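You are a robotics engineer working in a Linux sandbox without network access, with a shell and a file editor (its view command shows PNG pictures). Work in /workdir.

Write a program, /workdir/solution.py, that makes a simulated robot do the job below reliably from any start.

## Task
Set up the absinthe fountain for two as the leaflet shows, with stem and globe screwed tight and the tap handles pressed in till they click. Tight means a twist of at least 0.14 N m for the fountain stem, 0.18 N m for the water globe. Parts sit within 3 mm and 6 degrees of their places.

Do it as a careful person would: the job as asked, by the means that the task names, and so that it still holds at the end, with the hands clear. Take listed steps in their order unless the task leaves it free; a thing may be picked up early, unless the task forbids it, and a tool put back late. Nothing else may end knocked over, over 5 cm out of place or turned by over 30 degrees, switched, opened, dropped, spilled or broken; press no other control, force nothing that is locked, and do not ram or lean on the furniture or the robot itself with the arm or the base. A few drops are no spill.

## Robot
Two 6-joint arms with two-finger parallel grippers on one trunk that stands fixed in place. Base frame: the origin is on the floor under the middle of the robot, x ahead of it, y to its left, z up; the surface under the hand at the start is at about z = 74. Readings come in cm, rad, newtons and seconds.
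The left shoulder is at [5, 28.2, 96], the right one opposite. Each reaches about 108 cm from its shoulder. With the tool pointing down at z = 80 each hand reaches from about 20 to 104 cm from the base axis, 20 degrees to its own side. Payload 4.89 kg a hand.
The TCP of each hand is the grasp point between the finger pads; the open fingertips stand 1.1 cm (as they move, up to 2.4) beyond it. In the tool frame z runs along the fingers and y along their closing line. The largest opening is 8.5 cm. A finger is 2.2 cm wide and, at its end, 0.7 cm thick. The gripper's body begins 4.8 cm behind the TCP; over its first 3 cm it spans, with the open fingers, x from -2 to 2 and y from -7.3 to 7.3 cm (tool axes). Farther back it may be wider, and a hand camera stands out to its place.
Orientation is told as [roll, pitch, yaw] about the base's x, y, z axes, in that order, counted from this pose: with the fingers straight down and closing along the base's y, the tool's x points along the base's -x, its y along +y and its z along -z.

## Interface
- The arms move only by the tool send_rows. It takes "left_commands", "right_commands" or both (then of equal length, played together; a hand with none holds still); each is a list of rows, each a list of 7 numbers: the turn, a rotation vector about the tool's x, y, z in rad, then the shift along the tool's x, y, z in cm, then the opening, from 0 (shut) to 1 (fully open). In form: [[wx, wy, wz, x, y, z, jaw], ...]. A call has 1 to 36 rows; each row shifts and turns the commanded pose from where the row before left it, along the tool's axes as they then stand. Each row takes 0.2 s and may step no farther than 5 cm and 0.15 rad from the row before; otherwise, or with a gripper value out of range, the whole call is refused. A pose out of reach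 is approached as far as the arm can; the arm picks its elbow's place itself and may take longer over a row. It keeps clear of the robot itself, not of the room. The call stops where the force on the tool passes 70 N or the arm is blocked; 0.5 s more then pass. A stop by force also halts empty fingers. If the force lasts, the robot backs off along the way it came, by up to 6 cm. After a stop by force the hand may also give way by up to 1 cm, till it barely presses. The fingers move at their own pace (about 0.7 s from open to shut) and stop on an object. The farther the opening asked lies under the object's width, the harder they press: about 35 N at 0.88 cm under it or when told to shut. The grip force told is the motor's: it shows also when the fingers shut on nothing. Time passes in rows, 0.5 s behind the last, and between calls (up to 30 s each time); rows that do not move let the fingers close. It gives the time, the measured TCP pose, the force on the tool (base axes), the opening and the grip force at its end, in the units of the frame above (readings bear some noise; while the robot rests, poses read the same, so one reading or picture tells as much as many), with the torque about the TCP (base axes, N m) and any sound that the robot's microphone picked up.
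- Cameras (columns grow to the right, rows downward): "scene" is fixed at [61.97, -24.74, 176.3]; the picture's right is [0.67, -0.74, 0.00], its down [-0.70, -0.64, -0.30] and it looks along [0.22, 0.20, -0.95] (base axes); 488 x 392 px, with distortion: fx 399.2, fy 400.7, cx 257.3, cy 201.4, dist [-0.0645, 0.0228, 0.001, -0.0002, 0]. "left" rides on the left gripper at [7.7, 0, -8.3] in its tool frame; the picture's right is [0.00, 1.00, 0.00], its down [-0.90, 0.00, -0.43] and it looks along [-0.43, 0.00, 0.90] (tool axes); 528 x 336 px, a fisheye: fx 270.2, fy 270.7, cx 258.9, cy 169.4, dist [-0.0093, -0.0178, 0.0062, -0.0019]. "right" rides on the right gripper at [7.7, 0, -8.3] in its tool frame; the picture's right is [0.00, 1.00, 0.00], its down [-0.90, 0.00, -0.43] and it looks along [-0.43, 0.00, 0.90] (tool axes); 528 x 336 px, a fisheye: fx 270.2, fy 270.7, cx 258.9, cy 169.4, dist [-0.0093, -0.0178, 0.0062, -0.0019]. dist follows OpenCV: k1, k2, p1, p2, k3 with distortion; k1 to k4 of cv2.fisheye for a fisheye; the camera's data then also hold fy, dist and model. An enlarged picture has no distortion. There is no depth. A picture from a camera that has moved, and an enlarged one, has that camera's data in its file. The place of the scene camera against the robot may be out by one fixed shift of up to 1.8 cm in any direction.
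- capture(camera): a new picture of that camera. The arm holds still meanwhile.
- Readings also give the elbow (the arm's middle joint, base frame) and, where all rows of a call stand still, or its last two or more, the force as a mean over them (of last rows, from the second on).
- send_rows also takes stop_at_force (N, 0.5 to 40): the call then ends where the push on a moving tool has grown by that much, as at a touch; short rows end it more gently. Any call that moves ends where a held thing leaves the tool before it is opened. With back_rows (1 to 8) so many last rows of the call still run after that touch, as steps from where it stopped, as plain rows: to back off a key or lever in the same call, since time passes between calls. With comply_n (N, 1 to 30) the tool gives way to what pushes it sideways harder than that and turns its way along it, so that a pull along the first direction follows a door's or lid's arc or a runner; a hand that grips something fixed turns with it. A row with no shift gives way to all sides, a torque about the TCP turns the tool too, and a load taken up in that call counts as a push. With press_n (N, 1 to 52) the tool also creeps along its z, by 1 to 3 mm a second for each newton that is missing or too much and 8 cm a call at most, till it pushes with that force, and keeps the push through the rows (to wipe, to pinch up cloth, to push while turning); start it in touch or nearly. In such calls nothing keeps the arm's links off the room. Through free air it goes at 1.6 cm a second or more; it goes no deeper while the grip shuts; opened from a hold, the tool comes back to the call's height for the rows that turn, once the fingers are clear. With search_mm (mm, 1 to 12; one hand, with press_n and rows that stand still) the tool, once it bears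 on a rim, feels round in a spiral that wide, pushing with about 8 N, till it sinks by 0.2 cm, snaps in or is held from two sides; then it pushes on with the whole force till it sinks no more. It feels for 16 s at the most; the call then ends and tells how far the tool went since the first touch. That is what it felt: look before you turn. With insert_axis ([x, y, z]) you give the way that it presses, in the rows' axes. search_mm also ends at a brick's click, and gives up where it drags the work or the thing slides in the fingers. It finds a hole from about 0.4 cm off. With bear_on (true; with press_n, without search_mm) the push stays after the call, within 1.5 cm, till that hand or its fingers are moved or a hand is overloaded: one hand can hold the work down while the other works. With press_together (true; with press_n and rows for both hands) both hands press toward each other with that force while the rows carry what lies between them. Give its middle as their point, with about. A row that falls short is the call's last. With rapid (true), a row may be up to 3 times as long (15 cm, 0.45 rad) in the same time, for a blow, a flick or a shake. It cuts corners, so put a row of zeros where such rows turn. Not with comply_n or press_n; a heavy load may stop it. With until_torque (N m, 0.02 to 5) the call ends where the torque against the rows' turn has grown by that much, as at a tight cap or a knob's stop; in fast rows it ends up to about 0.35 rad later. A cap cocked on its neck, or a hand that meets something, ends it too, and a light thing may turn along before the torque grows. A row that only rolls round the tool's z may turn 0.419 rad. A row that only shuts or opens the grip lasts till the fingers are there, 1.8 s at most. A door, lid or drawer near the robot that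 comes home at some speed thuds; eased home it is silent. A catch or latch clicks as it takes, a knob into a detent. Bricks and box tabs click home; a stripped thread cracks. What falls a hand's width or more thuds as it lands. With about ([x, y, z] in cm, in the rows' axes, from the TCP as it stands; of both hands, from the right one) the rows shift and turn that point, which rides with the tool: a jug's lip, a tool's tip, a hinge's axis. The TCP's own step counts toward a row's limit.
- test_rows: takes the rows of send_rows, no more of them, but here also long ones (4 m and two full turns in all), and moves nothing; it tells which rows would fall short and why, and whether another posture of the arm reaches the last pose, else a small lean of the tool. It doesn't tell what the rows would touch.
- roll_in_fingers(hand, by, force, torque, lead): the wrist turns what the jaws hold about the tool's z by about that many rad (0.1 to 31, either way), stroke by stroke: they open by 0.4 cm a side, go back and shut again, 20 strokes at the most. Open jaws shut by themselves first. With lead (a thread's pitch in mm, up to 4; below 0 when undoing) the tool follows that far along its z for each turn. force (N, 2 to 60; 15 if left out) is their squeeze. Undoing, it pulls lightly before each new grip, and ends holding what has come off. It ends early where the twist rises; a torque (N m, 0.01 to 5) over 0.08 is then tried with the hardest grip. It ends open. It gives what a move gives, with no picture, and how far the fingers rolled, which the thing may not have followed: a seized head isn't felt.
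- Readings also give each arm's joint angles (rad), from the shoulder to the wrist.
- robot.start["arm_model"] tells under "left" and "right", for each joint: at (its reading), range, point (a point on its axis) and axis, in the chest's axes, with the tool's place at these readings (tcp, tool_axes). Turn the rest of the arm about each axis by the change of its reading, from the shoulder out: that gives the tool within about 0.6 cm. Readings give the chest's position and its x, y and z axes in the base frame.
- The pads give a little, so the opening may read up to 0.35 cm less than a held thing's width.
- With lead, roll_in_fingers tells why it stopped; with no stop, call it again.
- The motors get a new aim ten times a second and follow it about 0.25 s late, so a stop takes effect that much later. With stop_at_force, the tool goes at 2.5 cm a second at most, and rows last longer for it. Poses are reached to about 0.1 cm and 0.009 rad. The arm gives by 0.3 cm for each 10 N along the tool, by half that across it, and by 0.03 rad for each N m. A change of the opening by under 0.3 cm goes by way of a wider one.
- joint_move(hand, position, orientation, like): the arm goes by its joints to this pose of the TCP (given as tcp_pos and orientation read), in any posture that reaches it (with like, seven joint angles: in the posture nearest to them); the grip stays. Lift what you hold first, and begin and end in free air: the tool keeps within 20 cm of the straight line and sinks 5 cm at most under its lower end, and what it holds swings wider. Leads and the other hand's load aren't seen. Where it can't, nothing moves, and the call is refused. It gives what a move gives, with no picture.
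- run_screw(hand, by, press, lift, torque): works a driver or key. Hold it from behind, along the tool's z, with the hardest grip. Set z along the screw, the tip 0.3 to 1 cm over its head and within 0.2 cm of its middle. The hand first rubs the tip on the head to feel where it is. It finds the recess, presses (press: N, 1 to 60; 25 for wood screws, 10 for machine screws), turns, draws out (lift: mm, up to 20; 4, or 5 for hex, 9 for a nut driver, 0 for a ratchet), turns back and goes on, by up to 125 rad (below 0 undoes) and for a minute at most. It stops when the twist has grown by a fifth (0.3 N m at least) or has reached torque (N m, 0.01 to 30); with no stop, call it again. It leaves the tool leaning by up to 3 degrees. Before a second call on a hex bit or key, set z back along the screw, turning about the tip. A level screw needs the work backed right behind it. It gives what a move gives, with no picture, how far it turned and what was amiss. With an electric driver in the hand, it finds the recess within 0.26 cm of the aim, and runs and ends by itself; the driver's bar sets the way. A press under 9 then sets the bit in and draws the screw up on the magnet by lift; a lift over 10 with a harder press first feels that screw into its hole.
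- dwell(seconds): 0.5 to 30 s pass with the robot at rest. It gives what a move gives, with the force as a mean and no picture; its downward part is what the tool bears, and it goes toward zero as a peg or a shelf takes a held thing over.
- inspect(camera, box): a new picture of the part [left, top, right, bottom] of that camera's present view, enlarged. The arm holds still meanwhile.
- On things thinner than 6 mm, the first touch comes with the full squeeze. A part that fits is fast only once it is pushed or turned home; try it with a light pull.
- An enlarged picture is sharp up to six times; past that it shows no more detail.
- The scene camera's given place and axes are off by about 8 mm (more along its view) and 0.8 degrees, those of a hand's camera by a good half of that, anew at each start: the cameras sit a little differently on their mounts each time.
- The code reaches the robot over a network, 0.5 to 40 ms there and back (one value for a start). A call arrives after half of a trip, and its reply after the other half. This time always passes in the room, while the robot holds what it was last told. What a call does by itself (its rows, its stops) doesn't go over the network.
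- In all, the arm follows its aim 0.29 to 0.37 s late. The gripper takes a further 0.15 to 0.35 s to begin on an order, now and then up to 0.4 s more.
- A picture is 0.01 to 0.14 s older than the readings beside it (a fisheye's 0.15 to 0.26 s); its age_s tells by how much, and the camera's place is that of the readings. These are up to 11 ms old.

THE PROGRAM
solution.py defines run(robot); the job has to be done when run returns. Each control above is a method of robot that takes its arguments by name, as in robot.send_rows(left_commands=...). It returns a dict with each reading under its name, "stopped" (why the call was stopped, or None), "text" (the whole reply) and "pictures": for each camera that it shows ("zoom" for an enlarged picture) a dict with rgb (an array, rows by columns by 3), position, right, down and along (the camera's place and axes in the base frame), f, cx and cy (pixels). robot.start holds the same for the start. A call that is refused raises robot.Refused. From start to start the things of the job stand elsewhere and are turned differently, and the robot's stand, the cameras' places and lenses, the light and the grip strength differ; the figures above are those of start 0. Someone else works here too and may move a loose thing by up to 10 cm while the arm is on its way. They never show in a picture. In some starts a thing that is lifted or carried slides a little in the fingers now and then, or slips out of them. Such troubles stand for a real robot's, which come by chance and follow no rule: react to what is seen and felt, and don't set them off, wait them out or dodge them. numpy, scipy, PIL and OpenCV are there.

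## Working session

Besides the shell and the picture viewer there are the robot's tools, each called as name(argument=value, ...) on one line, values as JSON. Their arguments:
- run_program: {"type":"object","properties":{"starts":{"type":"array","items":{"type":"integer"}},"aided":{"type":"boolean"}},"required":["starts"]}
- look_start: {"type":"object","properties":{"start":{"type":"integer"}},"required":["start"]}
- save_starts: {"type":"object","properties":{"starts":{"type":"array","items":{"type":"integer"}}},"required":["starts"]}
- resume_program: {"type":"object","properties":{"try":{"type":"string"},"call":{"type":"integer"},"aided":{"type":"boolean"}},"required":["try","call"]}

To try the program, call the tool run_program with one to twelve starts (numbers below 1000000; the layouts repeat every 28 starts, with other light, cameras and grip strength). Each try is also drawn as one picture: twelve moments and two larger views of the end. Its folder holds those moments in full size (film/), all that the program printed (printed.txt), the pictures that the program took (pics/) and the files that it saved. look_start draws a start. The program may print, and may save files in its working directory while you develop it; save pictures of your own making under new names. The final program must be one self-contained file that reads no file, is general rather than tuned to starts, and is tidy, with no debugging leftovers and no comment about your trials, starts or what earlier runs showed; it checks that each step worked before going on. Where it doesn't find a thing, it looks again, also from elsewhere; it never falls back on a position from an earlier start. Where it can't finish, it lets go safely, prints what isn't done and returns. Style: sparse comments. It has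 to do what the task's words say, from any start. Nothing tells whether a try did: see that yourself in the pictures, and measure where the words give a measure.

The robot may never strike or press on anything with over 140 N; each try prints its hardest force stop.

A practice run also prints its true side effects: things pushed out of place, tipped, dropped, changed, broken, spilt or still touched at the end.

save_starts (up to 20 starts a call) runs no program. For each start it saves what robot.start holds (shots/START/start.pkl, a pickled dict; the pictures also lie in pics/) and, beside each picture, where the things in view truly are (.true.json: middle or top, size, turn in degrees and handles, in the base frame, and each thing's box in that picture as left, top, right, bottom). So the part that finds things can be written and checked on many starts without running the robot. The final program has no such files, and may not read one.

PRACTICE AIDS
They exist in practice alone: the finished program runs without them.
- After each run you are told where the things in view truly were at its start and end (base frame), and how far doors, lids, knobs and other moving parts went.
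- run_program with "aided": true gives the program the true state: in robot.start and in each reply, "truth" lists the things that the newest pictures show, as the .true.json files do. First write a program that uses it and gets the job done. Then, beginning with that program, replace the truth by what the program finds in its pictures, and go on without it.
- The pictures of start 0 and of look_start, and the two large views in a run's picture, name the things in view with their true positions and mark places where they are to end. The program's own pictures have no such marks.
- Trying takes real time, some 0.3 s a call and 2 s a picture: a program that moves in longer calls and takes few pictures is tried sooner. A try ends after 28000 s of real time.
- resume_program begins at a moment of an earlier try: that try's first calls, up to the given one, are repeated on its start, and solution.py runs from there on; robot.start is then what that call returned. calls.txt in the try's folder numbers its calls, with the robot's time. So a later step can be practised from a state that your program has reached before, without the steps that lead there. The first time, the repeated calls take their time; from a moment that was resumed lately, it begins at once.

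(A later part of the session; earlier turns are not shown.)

```bash
cd /workdir; cat src/e_world.py src/f_robot.py
```

```text
# ---------------------------------------------------------------- the room, and ways through it

TABLE_SIZE = vec(70, 106)
ROOMY = 2.5
# The room that a grip needs, and the least that will do where no grip has that.
MARGINS = (0.4, 0.05)


class Thing:
    def __init__(self, kind, T):
        self.kind, self.shape, self.T = kind, SHAPES[kind], T
        self.placed = False

    def middle(self):
        return apply(self.T, self.shape.middle)

    def lies(self):
        return tilt_of(self.T) > 0.3

    def skin(self):
        return apply(self.T, self.shape.skin)

    def distance(self, P, limit):
        return self.shape.distance((P - self.T[:3, 3]) @ self.T[:3, :3], limit)


class Arm:
    """aim: the commanded pose; load: the held thing; grip: its pose in the tool frame; plan: how it was taken;
    swing: how far it may have pivoted between the pads."""

    def __init__(self, hand):
        self.hand, self.mount = hand, MOUNT
        self.T = self.aim = self.force = self.torque = self.load = self.grip = self.plan = None
        self.opening = self.width = FULL_OPENING
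        self.swing, self.filled = 0.0, (None, None, None)

    def gape(self):
        return self.opening if self.load is None else self.width

    def carried(self):
        """Points on the load, in the tool frame."""
        if self.load is None:
            return None
        grips = [turned(self.grip, (0, a, 0), self.pinch()) for a in {-self.swing, 0, self.swing}]
        return np.vstack([apply(grip, self.load.shape.skin) for grip in grips])

    def pinch(self):
        return apply(self.grip, self.plan.hold.point)

    def joints(self):
        return joints_for(self.hand, self.T)[0]

    def bulk(self):
        """Centres and radii of balls round the whole arm."""
        if self.filled[0] is not self.T:
            balls = vec((0, 0, -12, 7), (6, 0, -10, 4), (0, 4, -5, 4), (0, -4, -5, 4), (0, 3, 0, 3), (0, -3, 0, 3))
            arm = arm_at(self.hand, self.joints()[None])[1][0]
            self.filled = self.T, np.vstack([arm, apply(self.T, balls[:, :3])]), np.r_[ARM_RADII, balls[:, 3]]
        return self.filled[1:]

    def parts(self):
        return [*np.column_stack(self.bulk())[:len(ARM_RADII), None], *gripper_parts(self.T, self.width)]


class World:
    """The table's frame has x toward its back wall and y toward its side wall."""

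    def __init__(self):
        self.things, self.missing, self.table = [], [], None
        self.floor, self.arms_apart, self.margin = TABLE_Z, 1.5, MARGINS[0]
        self.arms = {hand: Arm(hand) for hand in HANDS}

    def all(self, kind):
        return [t for t in self.things if t.kind == kind]

    def one(self, kind):
        return next(iter(self.all(kind)), None)

    def copy(self):
        world = copy.copy(self)
        world.things = [copy.copy(thing) for thing in self.things]
        return world

    def but(self, **changes):
        """The same things and arms, with other margins."""
        world = copy.copy(self)
        vars(world).update(changes)
        return world

    def standing(self):
        return [t for t in self.things if all(t is not arm.load for arm in self.arms.values())]

    def from_rim(self, P):
        """How far points lie inside the table's edge."""
        Q = apply(inv(self.table), P)[..., :2]
        return np.minimum((TABLE_SIZE / 2 - np.abs(Q)).min(-1), (Q.sum(-1) + TABLE_SIZE.sum() / 2 - 7) / 1.41)

    def distance(self, P, limit, things=None, floor=True):
        """How far points are from the things and the table; exact only within each point's limit."""
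        d = P[:, 2] - self.floor if floor else np.full(len(P), np.inf)
        low, high = P.T.copy() - limit, P.T.copy() + limit
        for thing in self.standing() if things is None else things:
            middle, half = thing.middle(), np.abs(thing.T[:3, :3]) @ (thing.shape.box[1] - thing.shape.middle) + 0.2
            near = np.flatnonzero(((low < (middle + half)[:, None]) & (high > (middle - half)[:, None])).all(0))
            if len(near):
                d[near] = np.minimum(d[near], thing.distance(P[near], limit[near]))
        return d

    def touching(self, thing):
        """The thing and those it stands on or against."""
        skin = thing.skin()
        return [thing] + [t for t in self.standing() if t is not thing and t.distance(skin, 0.4).min() < 0.4]

    def slack(self, hand, q, opening, skip=(), load=None, near=None):
        """Room left round arm, gripper and load (points in the tool frame), up to ROOMY, for each posture.
        The pads need no room to speak of from the table and the near things."""
        T, arm = arm_at(hand, q)
        balls = gripper_balls(opening)
        grip = balls[:, :3] @ T[:, :3, :3].transpose(0, 2, 1) + T[:, None, :3, 3]
        P = np.concatenate([grip, arm], 1)
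        radii = np.r_[balls[:, 3] + np.where(np.arange(len(balls)) < PAD_BALLS, 0.05, 0.2), ARM_RADII + 1]
        limit = np.tile(radii + ROOMY, len(q))
        far = [t for t in self.standing() if t not in skip and t not in (near or ())]
        room = (self.distance(P.reshape(-1, 3), limit, far, near is None).reshape(len(q), -1) - radii).min(1)
        if near is not None:
            d = self.distance(P.reshape(-1, 3), limit, [t for t in near if t not in skip]).reshape(len(q), -1) - radii
            room = np.minimum(room, np.minimum(20 * d[:, :PAD_BALLS].min(1), 2 * d[:, PAD_BALLS:].min(1)))
        own = np.linalg.norm(arm[:, :7, None] - grip[:, None, -8:], axis=-1) - balls[-8:, 3]
        room = np.minimum(room, own.min((1, 2)) - 4)
        if load is not None:
            Q = load @ T[:, :3, :3].transpose(0, 2, 1) + T[:, None, :3, 3]
            d = self.distance(Q.reshape(-1, 3), np.full(Q.size // 3, ROOMY), far)
            room = np.minimum(room, d.reshape(len(q), -1).min(1) - 0.1)
            P, radii = np.concatenate([P, Q[:, ::8]], 1), np.r_[radii, np.ones(Q[:, ::8].shape[1])]
        P, radii = P[:, PAD_BALLS - 1:], radii[PAD_BALLS - 1:]
        for normal, wall in zip(self.table[:3, :2].T, TABLE_SIZE / 2 + [1.5, 0]):
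            room = np.minimum(room, 2.5 * (wall + normal @ self.table[:3, 3] - P @ normal - radii).min(1))
        centres, sizes = self.arms[other(hand)].bulk()
        apart = (distance.cdist(centres, P.reshape(-1, 3)) - sizes[:, None]).min(0).reshape(len(q), -1) - radii
        return np.minimum(np.minimum(room, apart.min(1) - self.arms_apart), ROOMY)

    def in_sight(self, hand, eyes, target, skip):
        """Whether no thing, nor the other arm, stands between the eyes and a point."""
        P = (target + (eyes - target)[:, None] * np.linspace(0.08, 0.9, 24)[:, None]).reshape(-1, 3)
        d = self.distance(P, np.ones(len(P)), [t for t in self.standing() if t not in skip], floor=False)
        balls = np.vstack(self.arms[other(hand)].parts()[:len(ARM_RADII)] + self.arms[other(hand)].parts()[-8:])
        d = np.minimum(d, (distance.cdist(P, balls[:, :3]) - balls[:, 3]).min(1))
        return d.reshape(len(eyes), -1).min(1) > 0.5

    def viewpoints(self, hand, target, ranges, skip=(), pitches=range(-20, 65, 12), rolls=(0,)):
        """Free tool poses from which the hand's camera sees a point clear of the fingers."""
        arm = self.arms[hand]
        sight = rot([0, -0.52, 0]) @ UP
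        poses = np.array([pose(target - R @ (MOUNT[:3, 3] + far * sight), R) for far in ranges for pitch in pitches
                          for azimuth in range(-180, 180, 15) for roll in rolls
                          for R in [tool_axes(rad(azimuth), rad(pitch), rad(roll))]])
        q = joints_for(hand, poses)
        keep = joint_room(q) > 0.15
        if keep.any():
            keep[keep] = self.slack(hand, q[keep], arm.gape(), load=arm.carried()) > ROOMY - 0.5
        if keep.any():
            keep[keep] = self.in_sight(hand, (poses[keep] @ MOUNT)[:, :3, 3], target, skip)
        return poses[keep], q[keep]

    def route(self, hand, start, goal, opening, load=None, skip=()):
        """Postures from one tool pose to another, joined by free straight moves of the joints."""
        ends = [start, goal]
        poses = list(ends)
        for T in ends:
            back = -unit(T[:3, 2] * [1, 1, 0] + [1e-3, 0, 0])
            poses += [shifted(T, up * UP + out * back) for up, out in
                      ((4, 0), (9, 0), (16, 0), (28, 0), (0, 6), (0, 13), (4, 7), (10, 12), (20, 14), (32, 20), (4, 24))]
            poses += [shifted(T, 5 * UP + 9 * side * np.cross(back, UP)) for side in (1, -1)]
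        rng = np.random.default_rng(0)
        for _ in range(70):
            bearing = rng.uniform(-1.1, 0.3) * side_of(hand)
            p = arm_foot(hand) + rng.uniform(45, 90) * heading(bearing) + rng.uniform(2, 34) * UP
            poses.append(pose(p, tool_axes(bearing + rng.normal(0, 0.7), rng.uniform(0, 1.1), rng.normal(0, 0.7))))
        q = joints_for(hand, np.array(poses))
        if np.isnan(q[:2]).any():
            return None
        q = q[np.r_[True, True, joint_room(q[2:]) > 0.05]]
        room = self.slack(hand, q, opening, skip, load)
        T = arm_at(hand, q)[0]

        def wanted(T):
            ramps = [room[k] + 0.25 * np.linalg.norm(T[:, :3, 3] - ends[k][:3, 3], axis=1) - 0.25 for k in (0, 1)]
            return np.minimum(np.minimum(*ramps), ROOMY - 0.5)

        keep = room >= wanted(T)
        q, T = q[keep], T[keep]
        cost = distance.cdist(T[:, :3, 3], T[:, :3, 3]) + 22 * distance.cdist(q, q) + 12
        free = set()
        for _ in range(250):
            before = csgraph.dijkstra(cost, indices=0, return_predecessors=True)[1]
            if before[1] < 0:
                return None
            path = [1]
            while path[0]:
                path.insert(0, before[path[0]])
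            for a, b in zip(path, path[1:]):
                if (a, b) not in free:
                    way = np.linspace(q[a], q[b], max(4, int(cost[a, b] / 2.2)))
                    if (self.slack(hand, way, opening, skip, load) < wanted(arm_at(hand, way)[0])).any():
                        cost[a, b] = cost[b, a] = 0
                        break
                    free.add((a, b))
            else:
                return q[path]
        return None


# ---------------------------------------------------------------- moving and looking

def eased(length, top, gain):
    """Fractions of a way, with steps that grow and shrink by gain and stay under top."""
    n = 1
    while True:
        steps = np.minimum(np.minimum(np.arange(1, n + 1), np.arange(n, 0, -1)) * gain, top)
        if steps.sum() >= length:
            return np.cumsum(steps) / steps.sum()
        n += 1


class Rig:
    """latched: whether the last sound of a catch was that of taking, not of coming loose."""

    def __init__(self, robot, world):
        self.robot, self.world, self.arms, self.latched = robot, world, world.arms, False
        self.read(robot.start)

    def listen(self, reply):
        for sound in re.findall(r"\b(snap|click|pop)", " ".join(re.findall("heard.*", reply.get("text") or ""))):
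            self.latched = sound != "pop"
        return reply

    def read(self, reply):
        self.listen(reply)
        for hand, arm in self.arms.items():
            arm.T, arm.width = tool_pose(reply, hand), reply[hand + "_gripper_width"]
            arm.force = vec(*reply.get(hand + "_mean force", reply[hand + "_ft_force"]))
            arm.torque = vec(*reply[hand + "_ft_torque"])
            if arm.load is not None:
                arm.load.T = arm.T @ arm.grip
            if arm.aim is None or norm((arm.aim - arm.T)[:3, 3]) > 1.5 or angle_between(arm.aim, arm.T) > 0.08:
                arm.aim = arm.T

    def check_loads(self):
        for arm in self.arms.values():
            if arm.load is not None and arm.width < arm.opening + 0.13:
                thing, arm.load = arm.load, None
                raise Lost(thing, "slipped out of the fingers")

    def follow(self, ways, still=2, **options):
        """Sends the hands through their lists of poses; returns why it stopped early, if it did."""
        rows, count = {}, max(map(len, ways.values())) + still
        for hand, poses in ways.items():
            arm = self.arms[hand]
            steps = [inv(a) @ b for a, b in zip([arm.aim, *poses], poses)]
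            steps += [np.eye(4)] * (count - len(steps))
            jaw = min(1.0, arm.opening / FULL_OPENING)
            rows[hand] = [[*rotvec(D[:3, :3]).tolist(), *D[:3, 3].tolist(), jaw] for D in steps]
        for first in range(0, count, 36):
            reply = self.robot.send_rows(**{h + "_commands": r[first:first + 36] for h, r in rows.items()}, **options)
            for hand, poses in ways.items():
                if reply["stopped"]:
                    self.arms[hand].aim = None
                elif poses:
                    self.arms[hand].aim = poses[min(first + 35, len(poses) - 1)]
            self.read(reply)
            self.check_loads()
            if reply["stopped"]:
                break
        return reply["stopped"]

    def line(self, hand, goal, speed=2.0, still=2, **options):
        A = self.arms[hand].aim
        d, w = goal[:3, 3] - A[:3, 3], rotvec(A[:3, :3].T @ goal[:3, :3])
        poses = [pose(A[:3, 3] + s * d, A[:3, :3] @ rot(s * w)) for s in eased(max(norm(d), 32 * norm(w)), speed, 0.7)]
        return self.follow({hand: poses}, still, **options)

    def shift(self, hand, d, speed=2.0, **options):
        return self.line(hand, shifted(self.arms[hand].aim, d), speed, **options)

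    def travel(self, hand, goal):
        if not self.reach(hand, goal, self.world):
            raise Trouble(f"there is no free way for the {hand} arm")

    def reach(self, hand, goal, world):
        """Takes the hand to a pose, if there is a free way in that world."""
        arm = self.arms[hand]
        path = world.route(hand, arm.T, goal, arm.gape(), arm.carried())
        if path is None:
            return False
        path[0] = joints_for(hand, arm.aim)[0]
        poses = []
        for a, b in zip(path, path[1:]):
            T = arm_at(hand, np.linspace(a, b, 17))[0]
            turn = Rotation.from_matrix(T[1:, :3, :3] @ T[:-1, :3, :3].transpose(0, 2, 1)).magnitude()
            length = 16 * max(np.linalg.norm(np.diff(T[:, :3, 3], axis=0), axis=1).max(), 32 * turn.max())
            poses += list(arm_at(hand, a + np.outer(eased(length, 4.4, 1.5 if arm.load is None else 1.0), b - a))[0])
        stopped = self.follow({hand: poses}, still=3)
        if stopped:
            raise Trouble(f"the {hand} arm was stopped on its way: {stopped}")
        arm.aim = pose(arm.T[:3, 3], arm.aim[:3, :3])
        return True

    def settle(self, hand, point, goal, within=0.06, tries=4):
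        """Shifts the hand till a point of the tool frame is at the goal, sideways."""
        arm = self.arms[hand]
        for _ in range(tries):
            miss = goal - apply(arm.T, point)
            if norm(miss[:2]) < within and abs(miss[2]) < 2.5 * within:
                break
            self.follow({hand: [shifted(arm.aim, 0.85 * miss)]})

    def jaws(self, hand, opening):
        self.arms[hand].opening = opening
        self.follow({hand: []}, still=1)

    def view(self, camera, picture):
        view = View(picture, camera)
        if camera != "scene":
            arm = self.arms[camera]
            view.tool, view.T, view.opening = arm.T, arm.T @ arm.mount, arm.width
        view.others = [part for arm in self.arms.values() if arm.hand != camera for part in arm.parts()]
        return view

    def capture(self, camera):
        return self.view(camera, self.listen(self.robot.capture(camera=camera))["pictures"][camera])

    def zoom(self, hand, points):
        """A picture of the points from where the hand is, enlarged as far as they allow."""
        lens = self.view(hand, self.robot.start["pictures"][hand])
        uv = np.clip(lens.project(points), 0, lens.size)
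        half = max(0.56 * np.ptp(uv, axis=0).max() + 8, 37)
        if half > 150:
            return self.capture(hand)
        centre = np.clip((uv.min(0) + uv.max(0)) / 2, half, lens.size - half)
        box = np.r_[centre - half, centre + half].round().astype(int).tolist()
        return self.view(hand, self.listen(self.robot.inspect(camera=hand, box=box))["pictures"]["zoom"])
```

```bash
cd /workdir; cat src/g_vision.py src/h_survey.py
```

```text
# ---------------------------------------------------------------- finding things and measuring their poses

def find_table(views):
    origin, side = vec(-30, -120), 240
    grid = np.dstack([*(np.indices((side, side)) + origin[:, None, None]), np.full((side, side), TABLE_Z)])
    blue, seen = np.zeros((2, side, side))
    for view in views:
        at, shows = view.pixels(view.project(grid))
        shows &= (grid - view.T[:3, 3]) @ view.T[:3, 2] > 5
        seen += shows
        blue += shows & view.layer(table_blue).ravel()[at]
    votes = np.where(blue > 0.3 * seen, 1, -0.3 * (seen > 0)).astype(np.float32)
    best = -np.inf, None
    for yaw in np.radians(np.arange(-130, 50)):
        R, c = rot_z(yaw)[:2, :2], vec(side, side) / 2
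        M = np.c_[R[::-1, ::-1], c - R[::-1, ::-1] @ c]
        upright = cv2.warpAffine(votes, M, (side, side), flags=cv2.INTER_LINEAR | cv2.WARP_INVERSE_MAP)
        score = cv2.GaussianBlur(cv2.blur(upright, tuple(int(n) + 1 for n in TABLE_SIZE[::-1])), (0, 0), 1)
        if score.max() > best[0]:
            p = R @ (np.unravel_index(score.argmax(), score.shape) - c) + c + origin
            best = score.max(), pose((*p, TABLE_Z), rot_z(yaw))
    return best[1] if best[0] > 0.35 else None


def resting(shape, tilt=(0, 0, 0), z=TABLE_Z):
    """The shape tilted and set down at height z, with its middle over the origin."""
    R = rot(tilt)
    return pose((*-(R @ shape.middle)[:2], z - (shape.skin @ R[2]).min()), R)


def sketch(shape, key):
    if key not in shape.sketches:
        azimuth, rise = key % 24 * math.pi / 12, (key // 24 - 5.5) * math.pi / 12
        P, D = shape.edges(shape.middle + 45 * (math.cos(rise) * heading(azimuth) + math.sin(rise) * UP))
        P, D = (P, D) if len(P) else (shape.middle[None], UP[None])
        pick = np.linspace(0, len(P) - 1, 56).astype(int)
        shape.sketches[key] = np.stack([P[pick], P[pick] + 0.1 * D[pick]]).reshape(-1, 3).astype(np.float32)
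    return shape.sketches[key]


def edge_score(views, shape, R, p, slop):
    """How well the pictures' edges agree with the shape at each of many poses."""
    total, count = np.zeros(len(p)), np.full(len(p), 30.0)
    for view in views:
        eye = np.einsum("nji,nj->ni", R, view.T[:3, 3] - p) - shape.middle
        rise = np.clip(np.arcsin(unit(eye)[:, 2]) * 12 / math.pi + 6, 0, 11).astype(int)
        keys, which = np.unique(np.round(np.arctan2(eye[:, 1], eye[:, 0]) * 12 / math.pi).astype(int) % 24 + 24 * rise,
                                return_inverse=True)
        sketches = np.array([sketch(shape, k) for k in keys])
        maps = view.layer(edge_maps, int(np.clip(round(slop * view.scale(p.mean(0))), 1, 12)))
        for k in range(0, len(p), 1500):
            part, C = slice(k, k + 1500), view.T[:3, :3]
            Q = sketches[which[part]] @ (R[part].transpose(0, 2, 1) @ C) + ((p[part] - view.T[:3, 3]) @ C)[:, None]
            uv, ahead = np.split(view.lens(Q), 2, 1)
            at, shows = view.pixels(uv)
            across = np.round(np.arctan2((uv - ahead)[..., 0], (ahead - uv)[..., 1]) * 8 / math.pi).astype(int) % 8
            total[part] += (maps[at, across] * shows).sum(1)
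            count[part] += shows.sum(1)
    return total / count / 70


def covered(views, P, slop):
    """Whether hardly any picture shows bare table through the points."""
    through, seen = np.zeros((2, len(P)), int)
    for view in views:
        at, shows = view.pixels(view.project(P))
        through += shows & view.layer(bare_table, 1 + int(slop * view.scale(P.mean(0))))[at]
        seen += shows
    return through <= 0.15 * seen


def well_seen(world, views, P):
    """Whether some picture shows the points steeply enough and with the table behind them."""
    seen = np.zeros(len(P), bool)
    for view in views:
        eye = view.T[:3, 3]
        behind = eye + (P - eye) * (eye[2] - TABLE_Z) / np.maximum(eye[2] - P[:, 2:], 0.1)
        seen |= view.pixels(view.project(P))[1] & (world.from_rim(behind) > 1.5) & (unit(eye - P)[:, 2] > 0.55)
    return seen


def candidates(world, views, kind, rest, cells, step, count, yaws=None):
    """The likeliest poses of a shape that rests over one of the cells, with their scores."""
    shape = SHAPES[kind]
    skin = apply(rest, shape.skin)
    upright = abs(rest[2, 2]) > 0.999
    reach = np.hypot(skin[:, 0], skin[:, 1]).max()
    if yaws is None:
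        span = 2 * math.pi / (max(shape.turns, 1) if upright else 1)
        yaws = [0.0] if upright and not shape.turns else np.arange(0, span, min(1.2 * step / reach, 0.4))
    outer = skin[spread(skin, 12)]
    probes, slop = (apply(rest, shape.core), 0.8 + step / 2) if shape.core else (outer, 0.4 * step)
    anchors = cells + UP * min(apply(rest, shape.middle)[2], skin[:, 2].min() + 2.5)
    cells = cells[covered(views, anchors, 1.5 if shape.core else step) & well_seen(world, views, anchors)]
    turns = np.array([rot_z(a) for a in yaws])
    cell, turn = (a.ravel() for a in np.indices((len(cells), len(yaws))))
    misses = np.zeros(len(cell))
    for k, point in enumerate(probes):
        if len(cell):
            misses = misses + ~covered(views, cells[cell] + (turns @ point)[turn], slop)
            keep = misses <= 0.15 * k + 0.5
            cell, turn, misses = cell[keep], turn[keep], misses[keep]
    for point in [*outer, apply(rest, shape.middle)]:
        if len(cell):
            P = cells[cell] + (turns @ point)[turn]
            keep = world.distance(P, np.full(len(P), 0.1), floor=False) > -0.1 - step / 2
            keep &= world.from_rim(P) > (-0.4 if world.one("base") else -3)
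            cell, turn = cell[keep], turn[keep]
    if not len(cell):
        return []
    p, R = cells[cell], turns[turn]
    origin, R = p + R @ rest[:3, 3], R @ rest[:3, :3]
    score = edge_score(views, shape, R, origin, 0.6 * step)
    found = []
    while len(found) < count and score.max() > 0.1:
        k = score.argmax()
        found.append((score[k], pose(origin[k], R[k])))
        alike = np.einsum("nij,ij->n", R, R[k]) > (1 if shape.turns < 2 and len(yaws) > 1 else -9)
        score[(np.linalg.norm(p - p[k], axis=1) < 0.4 * reach + 2 * step) & alike] = 0
    return found


def spread(P, count):
    """The numbers of some points that lie far apart."""
    chosen, far = [], np.linalg.norm(P - P.mean(0), axis=1)
    for _ in range(count):
        chosen.append(far.argmax())
        gap = np.linalg.norm(P - P[chosen[-1]], axis=1)
        far = np.minimum(far, gap) if len(chosen) > 1 else gap
    return chosen


def table_cells(world, step, centre=None, reach=0.0):
    """A grid over the part of the table that is not behind the leaflet."""
    P = apply(world.table, np.mgrid[-35:35:step, -53:53:step, 0:1].reshape(3, -1).T) * [1, 1, 0]
    keep = world.from_rim(P) > 0.5
    if centre is not None:
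        keep &= np.linalg.norm(P[:, :2] - centre[:2], axis=1) < reach
    for leaflet in world.all("leaflet"):
        Q = apply(inv(leaflet.T), P)
        keep &= (Q[:, 1] < -0.5) | (np.abs(Q[:, 0]) > 22 + 0.15 * Q[:, 1])
    return P[keep]


def outline(world, view, thing):
    """The thing's edge points that this picture shows, in the thing's frame."""
    eye = view.T[:3, 3]
    step = max(0.5 * thing.shape.step, 3 / view.scale(thing.middle()))
    P, D = thing.shape.edges(apply(inv(thing.T), eye), step)
    W = apply(thing.T, P)
    shows = view.pixels(view.project(W), np.linalg.norm(W - eye, axis=1))[1] & ((W - eye) @ view.T[:3, 2] > 1)
    P, D, W = P[shows], D[shows], W[shows]
    way = unit(eye - thing.middle())
    for blocker in world.things:
        ahead = (blocker.middle() - thing.middle()) @ way
        aside = norm(blocker.middle() - thing.middle() - max(ahead, 0) * way)
        if blocker is not thing and aside < blocker.shape.radius + thing.shape.radius and len(W):
            ways = np.arange(max(0.25, ahead - blocker.shape.radius - thing.shape.radius),
                             ahead + blocker.shape.radius + thing.shape.radius, 0.25 + 0.03 * blocker.shape.radius)
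            probes = (W[:, None] + unit(eye - W)[:, None] * ways[:, None]).reshape(-1, 3)
            shows = (blocker.distance(probes, 0.05).reshape(len(W), -1) > 0).all(1)
            P, D, W = P[shows], D[shows], W[shows]
    return P, D


def match_edges(view, P, D, width):
    """For edge points: the way to the picture's edge in cm, how sure that is, and its gradient by the point."""
    Q = (P - view.T[:3, 3]) @ view.T[:3, :3]
    uv = view.lens(Q)
    J = np.stack([view.lens(Q + 0.01 * e) - uv for e in np.eye(3)], -1) / 0.01
    t = np.einsum("nij,nj->ni", J, D @ view.T[:3, :3])
    scale = view.scale(P.mean(0))
    facing = np.linalg.norm(t, axis=1) > 0.15 * scale
    t = unit(t + 1e-9)
    n = t[:, ::-1] * [1, -1]
    sigma = max(width * scale, 1.0)
    blur = 0.8 * 2 ** int(np.clip(math.log2(sigma / 2.2), 0, 3))
    half = math.ceil(2.5 * sigma / blur) + 2
    offsets, sides = np.arange(-half, half + 1) * blur, vec(-2, 0, 2) * blur
    at = uv[:, None, None] + t[:, None, None] * sides[:, None, None] + n[:, None, None] * offsets[:, None]
    at = at.reshape(len(P), -1, 2).astype(np.float32)
    L = cv2.remap(view.layer(smooth, blur), at, None, cv2.INTER_LINEAR, borderMode=cv2.BORDER_REPLICATE)
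    L = L.reshape(len(P), 3, -1, 3) / LEVELS
    across = np.linalg.norm((L[:, :, 2:] - L[:, :, :-2]).mean(1), axis=-1) / 3.46
    lengthwise = np.linalg.norm(L[:, 2, 1:-1] - L[:, 0, 1:-1], axis=-1) / 6.93
    a, b, c = across[:, :-2], across[:, 1:-1], across[:, 2:]
    d = offsets[2:-2] + blur * 0.5 * (a - c) / np.minimum(a - 2 * b + c, -1e-6)
    clear = np.maximum(b - 1.5 * lengthwise[:, 1:-1] - 0.006, 0) * ((b >= a) & (b >= c))
    clear = clear / (clear + 0.025)
    k = np.arange(len(P)), (clear * np.exp(-0.5 * np.minimum((d / sigma) ** 2, 50))).argmax(1)
    sure = clear[k] * facing * view.pixels(uv, np.linalg.norm(Q, axis=1))[1]
    return np.where(sure > 0, d[k], 0) / scale, sure, np.einsum("ni,nij->nj", n, J) / scale, Q, sigma / scale


def narrowing(widest, finest=0.035):
    return [*np.geomspace(widest, finest, 2 + int(2.2 * math.log(widest / finest))), finest]


def edge_terms(view, thing, edges, width):
    """Weighted misses of a thing's edges, with their gradients by the camera's and the thing's small moves."""
    P = apply(thing.T, edges[0])
    miss, sure, g, Q, width = match_edges(view, P, edges[1] @ thing.T[:3, :3].T, width)
    noise = math.hypot(0.6 * width, 0.0015 * norm(thing.middle() - view.T[:3, 3]))
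    weight = np.sqrt(sure / (1 + (miss / (1.2 * width)) ** 2) * min(1, 30 / len(P)))[:, None] / noise
    support = (sure * np.exp(-0.5 * (miss / (1.5 * width)) ** 2)).sum()
    return weight[:, 0] * miss, -weight * np.c_[g, np.cross(Q, g)], weight * (g @ view.T[:3, :3].T), P, support


def fit(world, views, thing, freedom, widest, frame=None):
    """Moves the thing onto its edges. freedom: how far it may shift and turn along and about the frame's axes.
    Returns the share of its edges that the pictures bear out."""
    frame = pose(thing.middle()) if frame is None else frame
    start, x, share = thing.T, np.zeros(6), 0.0
    for k, width in enumerate(narrowing(widest)):
        if k in (0, 3):
            seen = [(view, edges) for view in views for edges in [outline(world, view, thing)] if len(edges[0]) > 5]
        A = np.diag(1 / np.square(freedom))
        b, support, count = -A @ x, 0.0, 10
        for view, edges in seen:
            miss, _, g, P, borne = edge_terms(view, thing, edges, width)
            J = np.c_[g @ frame[:3, :3], np.cross(P - frame[:3, 3], g) @ frame[:3, :3]]
            A, b, support, count = A + J.T @ J, b + J.T @ miss, support + borne, count + len(P)
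        x, share = x + np.linalg.solve(A, b), support / count
        thing.T = frame @ pose(x[:3], rot(x[3:])) @ inv(frame) @ start
    return share


def measure(world, views, thing, freedom, frame=None, widest=0.3, swings=()):
    """Like fit, but where the match is poor it also starts from poses round the expected one.
    swings: turns about the frame's y to start from as well."""
    frame = pose(thing.middle()) if frame is None else frame
    strides = np.where(freedom > [0.25] * 3 + [0.1] * 3, [2 * widest] * 3 + [0.2] * 3, 0)
    if thing.shape.turns == 0 and tilt_of(inv(frame) @ thing.T) < 0.2:
        strides[5] = 0
    axes = np.diag(strides)[strides > 0]
    diagonals = [a + sign * b for a, b in itertools.combinations(axes[:2], 2) for sign in (1, -1)]
    swings = np.outer(swings, np.eye(6)[4])
    start, best = thing.T, (0.0, 0.0, thing.T)
    for x in [np.zeros(6), *[sign * x for x in [*axes, *diagonals, *swings] for sign in (1, -1)]]:
        thing.T = frame @ pose(x[:3], rot(x[3:])) @ inv(frame) @ start
        share = fit(world, views, thing, freedom, widest, frame)
        if share > FAINT and share - 0.07 * x.any() > best[0]:
            best = share - 0.07 * x.any(), share, thing.T
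        if share > PLAIN:
            break
    thing.T = best[2]
    return best[1]


FAINT, CLEAR, PLAIN = 0.23, 0.31, 0.5
FLAT, LYING = vec(3, 3, 0.02, 0.002, 0.002, 0.5), vec(3, 3, 0.1, 0.03, 0.03, 0.5)
LEANING = vec(1, 1, 1, 0.4, 0.4, 0.4)


def leaning(world, views, guess):
    """The best match near a guess among poses of any tilt and height, with its score."""
    rng, shape, count = np.random.default_rng(0), guess.shape, 6000
    R, middle = guess.T[None, :3, :3], guess.middle()[None]
    outer = shape.skin[spread(shape.skin, 14)] - shape.middle
    for reach in (1.0, 0.5, 0.25):
        k = rng.integers(len(R), size=count)
        R = Rotation.from_rotvec(rng.normal(0, 2.2 * reach ** 1.5 / shape.radius, (count, 3))).as_matrix() @ R[k]
        middle = middle[k] + rng.normal(0, 0.6 * reach, (count, 3))
        sunk = middle[:, 2] + (outer @ R[:, 2].T).min(0) < TABLE_Z - 0.3 * reach
        score = edge_score(views, shape, R, middle - R @ shape.middle, 0.4 * reach) - sunk
        best = np.argsort(-score)[:60]
        R, middle = R[best], middle[best]
    things = [Thing(guess.kind, pose(middle[k] - R[k] @ shape.middle, R[k])) for k in range(0, 12, 3)]
    scores = [0.65 * fit(world, views, thing, LEANING, 0.25) + 0.35 * score.max() - 0.05 for thing in things]
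    return max(scores), things[np.argmax(scores)]


def calibrate(world, views, things, widest):
    """Fits the hand cameras' mounts, the scene camera's pose and the things' places to each other."""
    cameras = sorted({view.camera for view in views})
    spans = [vec(1.5, 1.5, 1.5, 0.02, 0.02, 0.02) if c == "scene" else vec(0.6, 0.6, 0.8, 0.012, 0.012, 0.012)
             for c in cameras]
    freedom = np.concatenate(spans + [FLAT] * len(things))
    x, starts = np.zeros(len(freedom)), [thing.T for thing in things]
    for k, view in enumerate(next(v for v in views if v.camera == c) for c in cameras):
        D = inv(view.told) @ view.T if view.tool is None else inv(MOUNT) @ world.arms[view.camera].mount
        x[6 * k:6 * k + 6] = *D[:3, 3], *rotvec(D[:3, :3])
    for k, width in enumerate(np.repeat(narrowing(widest), 2)):
        if k in (0, 6):
            seen = [(view, j, edges) for view in views for j, thing in enumerate(things)
                    for edges in [outline(world, view, thing)] if len(edges[0]) > 5]
        A = np.diag(1 / freedom ** 2)
        b = -A @ x
        for view, j, edges in seen:
            miss, by_camera, g, P, _ = edge_terms(view, things[j], edges, width)
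            J = np.c_[by_camera, g, np.cross(P - things[j].T[:3, 3], g)]
            columns = np.r_[6 * cameras.index(view.camera) + np.arange(6), 6 * (len(cameras) + j) + np.arange(6)]
            A[np.ix_(columns, columns)] += J.T @ J
            b[columns] += J.T @ miss
        x = x + np.linalg.solve(A, b)
        moves = [pose(part[:3], rot(part[3:])) for part in x.reshape(-1, 6)]
        for view in views:
            D = moves[cameras.index(view.camera)]
            if view.tool is None:
                view.T = view.told @ D
            else:
                world.arms[view.camera].mount = MOUNT @ D
                view.T = view.tool @ MOUNT @ D
        for thing, T, D in zip(things, starts, moves[len(cameras):]):
            thing.T = pose(T[:3, 3] + D[:3, 3], D[:3, :3] @ T[:3, :3])


# ---------------------------------------------------------------- looking round

RAISED = TABLE_Z + 1.2
STANDS, ON_STAND = (0, 0, TABLE_Z), (0, 0, RAISED)
# The grid step for a search; the tilts about x and y and heights at which a thing is laid out; those it may fall into.
RESTS = {
    "board": (1, [STANDS], []),
    "drying block": (0.7, [STANDS], []),
    "basket": (0.5, [STANDS], [(82, 0, TABLE_Z), (180, 0, TABLE_Z)]),
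    "lid": (0.5, [STANDS], [(127, 0, TABLE_Z)]),
    "stem": (0.5, [ON_STAND, STANDS], [(90, 0, TABLE_Z)]),
    "glass": (0.5, [STANDS], [(88, 0, TABLE_Z)]),
    "spoon": (0.6, [ON_STAND], [STANDS]),
    "spoon rest": (0.7, [STANDS], []),
    "bar": (0.5, [STANDS], [(90, 0, TABLE_Z), (180, 0, TABLE_Z)]),
    "globe": (1, [STANDS, ON_STAND, (54, 0, TABLE_Z), (71, 0, TABLE_Z)], []),
    "sugar": (0.4, [STANDS], []),
    "handle": (0.4, [STANDS], [(106, 0, TABLE_Z), (0, 68, TABLE_Z)]),
}
PAIRS = ("glass", "spoon", "sugar", "handle")
FURNITURE = ("board", "drying block", "spoon rest")


def home(hand):
    return pose((41, 23.5 * side_of(hand), 124), tool_axes(-0.42 * side_of(hand), 0.45))


def go_home(rig, hands=HANDS):
    away = [hand for hand in hands if norm(rig.arms[hand].T[:3, 3] - home(hand)[:3, 3]) > 1]
    away.sort(key=lambda hand: rig.arms[hand].T[0, 3])
    for hand in [hand for hand in away if not rig.reach(hand, home(hand), rig.world)]:
        rig.travel(hand, home(hand))
    for arm in (rig.arms[hand] for hand in hands):
        if arm.opening < FULL_OPENING:
            rig.jaws(arm.hand, FULL_OPENING)


def vantage(rig, world, hand, target, ranges, dip, eyes=(), skip=()):
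    """Takes a hand to where its camera looks down at a point by about dip, and from another side than the eyes."""
    poses, q = world.viewpoints(hand, target, ranges, skip, range(-8, 90, 12))
    sight = target - (poses @ MOUNT)[:, :3, 3]
    far = np.linalg.norm(sight, axis=1)
    cost = far / 30 + 2 * np.abs(sight[:, 2] / far + math.sin(dip)) + 0.3 * np.abs(q - rig.arms[hand].joints()).max(1)
    if len(eyes) and len(poses):
        cost -= 2.5 * np.linalg.norm(np.cross(unit(sight)[:, None], unit(target - eyes)), axis=-1).min(1)
    return any(rig.reach(hand, poses[k], world.but(arms_apart=1.5)) for k in np.argsort(cost)[:12:3])


def freedom_of(thing):
    return LYING if thing.lies() else FLAT


def on_floors(world, cells):
    """The cells, each raised to the plate or board that it lies over."""
    for floor in (thing for thing in world.things if thing.kind in FLOORS):
        plate = floor.shape.solids[0]
        over = polygon_distance(apply(inv(floor.T), cells), plate.corners) < 0
        cells = cells + np.outer(over, plate.z1 * UP)
    return cells


def find(world, views, kind, step, rests, count, centre=None, reach=0.0, yaws=None):
    """Likely things of a kind with how well they match, the best first."""
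    shape, cells, rough = SHAPES[kind], table_cells(world, step, centre, reach), []
    views = [view.without(world.things) for view in views]
    for x, y, z in rests:
        spots = on_floors(world, cells) if centre is not None and z == TABLE_Z else cells
        rough += candidates(world, views, kind, resting(shape, (rad(x), rad(y), 0), z), spots, step, count, yaws)
    found = []
    for score, T in sorted(rough, key=lambda c: -c[0])[:count + len(rests) - 1]:
        thing = Thing(kind, T)
        found.append((0.65 * fit(world, views, thing, freedom_of(thing), 0.6 * step) + 0.35 * score, thing))
    return sorted(found, key=lambda f: -f[0])


def sweep(rig, x, y):
    """Both hands go to mirrored places high over the table and take a picture."""
    rig.follow({hand: between(arm.aim, pose((x, y * side_of(hand), 111), TOOL_DOWN), 3.5, 0.1)
                for hand, arm in rig.arms.items()}, still=3)
    return [rig.capture(hand) for hand in HANDS]


def lay_out(rig, views):
    """Finds the table, the leaflet and the base."""
    world = rig.world
    world.things, world.table = [], find_table(views + [rig.capture("scene")])
    if world.table is None:
        return False
    yaws = yaw_of(world.table) + np.radians(np.arange(-125, -54, 5))
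    for kind, step, turns in (("leaflet", 2, yaws), ("base", 1.2, None)):
        world.things += [thing for score, thing in find(world, views, kind, step, [STANDS], 2, yaws=turns)[:1]
                         if score > FAINT]
    return len(world.things) == 2


def calibrate_on_base(rig, views):
    """Both cameras look at the base from several sides. Returns their wide pictures."""
    world, base = rig.world.but(floor=TABLE_Z + 20), rig.world.one("base")
    calibrate(world, views, [base], 0.8)
    wide, close = [], []
    for hand in HANDS:
        poses, q = world.viewpoints(hand, base.middle(), (30, 35, 40), [base], rolls=(-50, 0, 50))
        order = np.argsort(np.abs(q - rig.arms[hand].joints()).max(1))
        order = order[np.abs(q[order, 5]) < 2]
        poses, q = poses[order], q[order]
        if not len(poses):
            raise Trouble(f"the {hand} hand cannot get near the base")
        for n, k in enumerate(sorted(spread(poses[:, :3, :3].reshape(-1, 9), 4), key=lambda k: q[k, 5])):
            if rig.reach(hand, poses[k], world):
                close.append(rig.zoom(hand, base.skin()))
                if n in (0, 3):
                    wide.append(rig.capture(hand))
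        if not rig.reach(hand, home(hand), world):
            raise Trouble(f"there is no free way for the {hand} arm")
    for view in views:
        view.layers.clear()
    calibrate(world, views + wide + close, [base], 0.6)
    return wide


def list_parts(world, views):
    table = Thing("table", world.table)
    if fit(world, views, table, FLAT, 2.0) > FAINT:
        world.table = table.T
    for kind, (step, rests, _) in RESTS.items():
        wanted, doubtful = 2 if kind in PAIRS else 1, []
        for score, thing in find(world, views, kind, step, rests, wanted + 2):
            alone = all(twin.distance(thing.skin(), 0.3).min() > 0.25 for twin in world.all(kind))
            if alone and score < CLEAR:
                doubtful.append(thing.middle())
            elif alone and len(world.all(kind)) < wanted:
                world.things.append(thing)
        if kind not in FURNITURE:
            world.missing += [(kind, hint) for hint in [*doubtful, None, None][:wanted - len(world.all(kind))]]


def survey(rig):
    world = rig.world
    rig.follow({hand: between(arm.aim, pose((*arm.T[:2, 3], 111), TOOL_DOWN), 3, 0.1)
                for hand, arm in rig.arms.items()}, still=0)
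    views = sweep(rig, 64, 15) + sweep(rig, 84, 24) + sweep(rig, 44, 22)
    if not lay_out(rig, views):
        views += sweep(rig, 54, 30) + sweep(rig, 74, 14) + sweep(rig, 44, 26)
        if not lay_out(rig, views):
            raise Trouble("the table with the base and the leaflet was not found")
    list_parts(world, views + calibrate_on_base(rig, views))


def views_of(rig, world, target, ranges, dip, count, shoot):
    """Pictures of a point from several sides, by the nearer hand first."""
    views = []
    for hand in sorted(HANDS, key=lambda hand: norm(arm_foot(hand) - target)):
        if len(views) < count:
            for _ in range(2):
                if vantage(rig, world, hand, target, ranges, dip, np.array([view.T[:3, 3] for view in views])):
                    views.append(shoot(hand))
            rig.reach(hand, home(hand), world)
    return views


def guesses(world, views, kind, centre):
    """How a stray thing may stand, lie or lean near a point: lists of guesses, one for each likely place."""
    step, rests, fallen = RESTS[kind]
    found = find(world, views, kind, step, rests + fallen, 3, centre, 24)
    if found and found[0][0] < 0.4:
        views = [view.without(world.things) for view in views]
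        found += [leaning(world, views, thing) for _, thing in found]
    things = [thing for _, thing in sorted(found, key=lambda f: -f[0])]
    while things:
        near = [t for t in things if norm(t.middle() - things[0].middle()) < t.shape.radius / 2 + 1]
        things = [t for t in things if t not in near]
        yield near[:5]


def confirm(rig, world, things):
    """Looks closely at the place of some guesses; returns the one that is borne out, if any."""
    skin, best = np.vstack([thing.skin() for thing in things]), (CLEAR, None)
    views = views_of(rig, world, things[0].middle(), (24, 32, 42), 0.8, 2, lambda hand: rig.zoom(hand, skin))
    for guess, leans in itertools.product(things, (False, True)) if views else ():
        thing = copy.copy(guess)
        share = measure(world, views, thing, LEANING if leans else freedom_of(thing)) - 0.05 * leans
        if share > best[0]:
            best = share, thing
    return best[1]


def search(rig, kind, last):
    """Looks for a thing round where it was last seen, then all over the table."""
    world = rig.world.but(floor=TABLE_Z + SHAPES[kind].box[1, 2] + 1.5)
    areas = list(apply(world.table, [(x, y, 0) for x in (-17, 17) for y in (0, 32, -32)]))
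    if last is not None:
        areas = [vec(*last[:2], TABLE_Z), *sorted(areas, key=lambda area: norm(area - last))]
    for centre in areas:
        views = views_of(rig, world, centre, (34, 42, 54), 1.2, 4, rig.capture)
        for things in itertools.islice(guesses(world, views, kind, centre), 3) if views else ():
            thing = confirm(rig, world, things)
            if thing is not None:
                return thing
    raise Trouble(f"the {kind} was not found")


def carry_along(world, before):
    """The parts on the base have moved as it has."""
    base = world.one("base")
    for thing in world.standing():
        if thing.placed:
            thing.T = base.T @ inv(before) @ thing.T


def check_base(rig, wide):
    """Follows the base where the work, or somebody else, has shifted it."""
    world, base = rig.world, rig.world.one("base")
    views, before = [rig.zoom(hand, base.skin()) for hand in HANDS], base.T
    level = base.T = pose((*before[:2, 3], TABLE_Z), rot_z(yaw_of(before)))
    share = measure(world, views, base, FLAT, widest=0.5)
    if share < 1.5 * FAINT:
        others = world.but(things=[t for t in world.things if t is not base and not t.placed])
        for _, found in find(others, wide, "base", 1.2, [STANDS], 2, base.middle(), 14):
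            better = fit(others, views, found, FLAT, 0.5)
            if better > share:
                share, base.T = better, found.T
    if np.abs(base.skin() - apply(level, base.shape.skin)).max() < 0.2:
        base.T = level
    carry_along(world, before)


def is_gone(thing, views):
    """Whether the bare table shows through the place where the thing is taken to be."""
    core = thing.shape.core
    probes = apply(thing.T, core) if core else thing.skin()[spread(thing.skin(), 12)]
    return covered(views, probes, 0.8 if core else 0.3).mean() < 0.35
```

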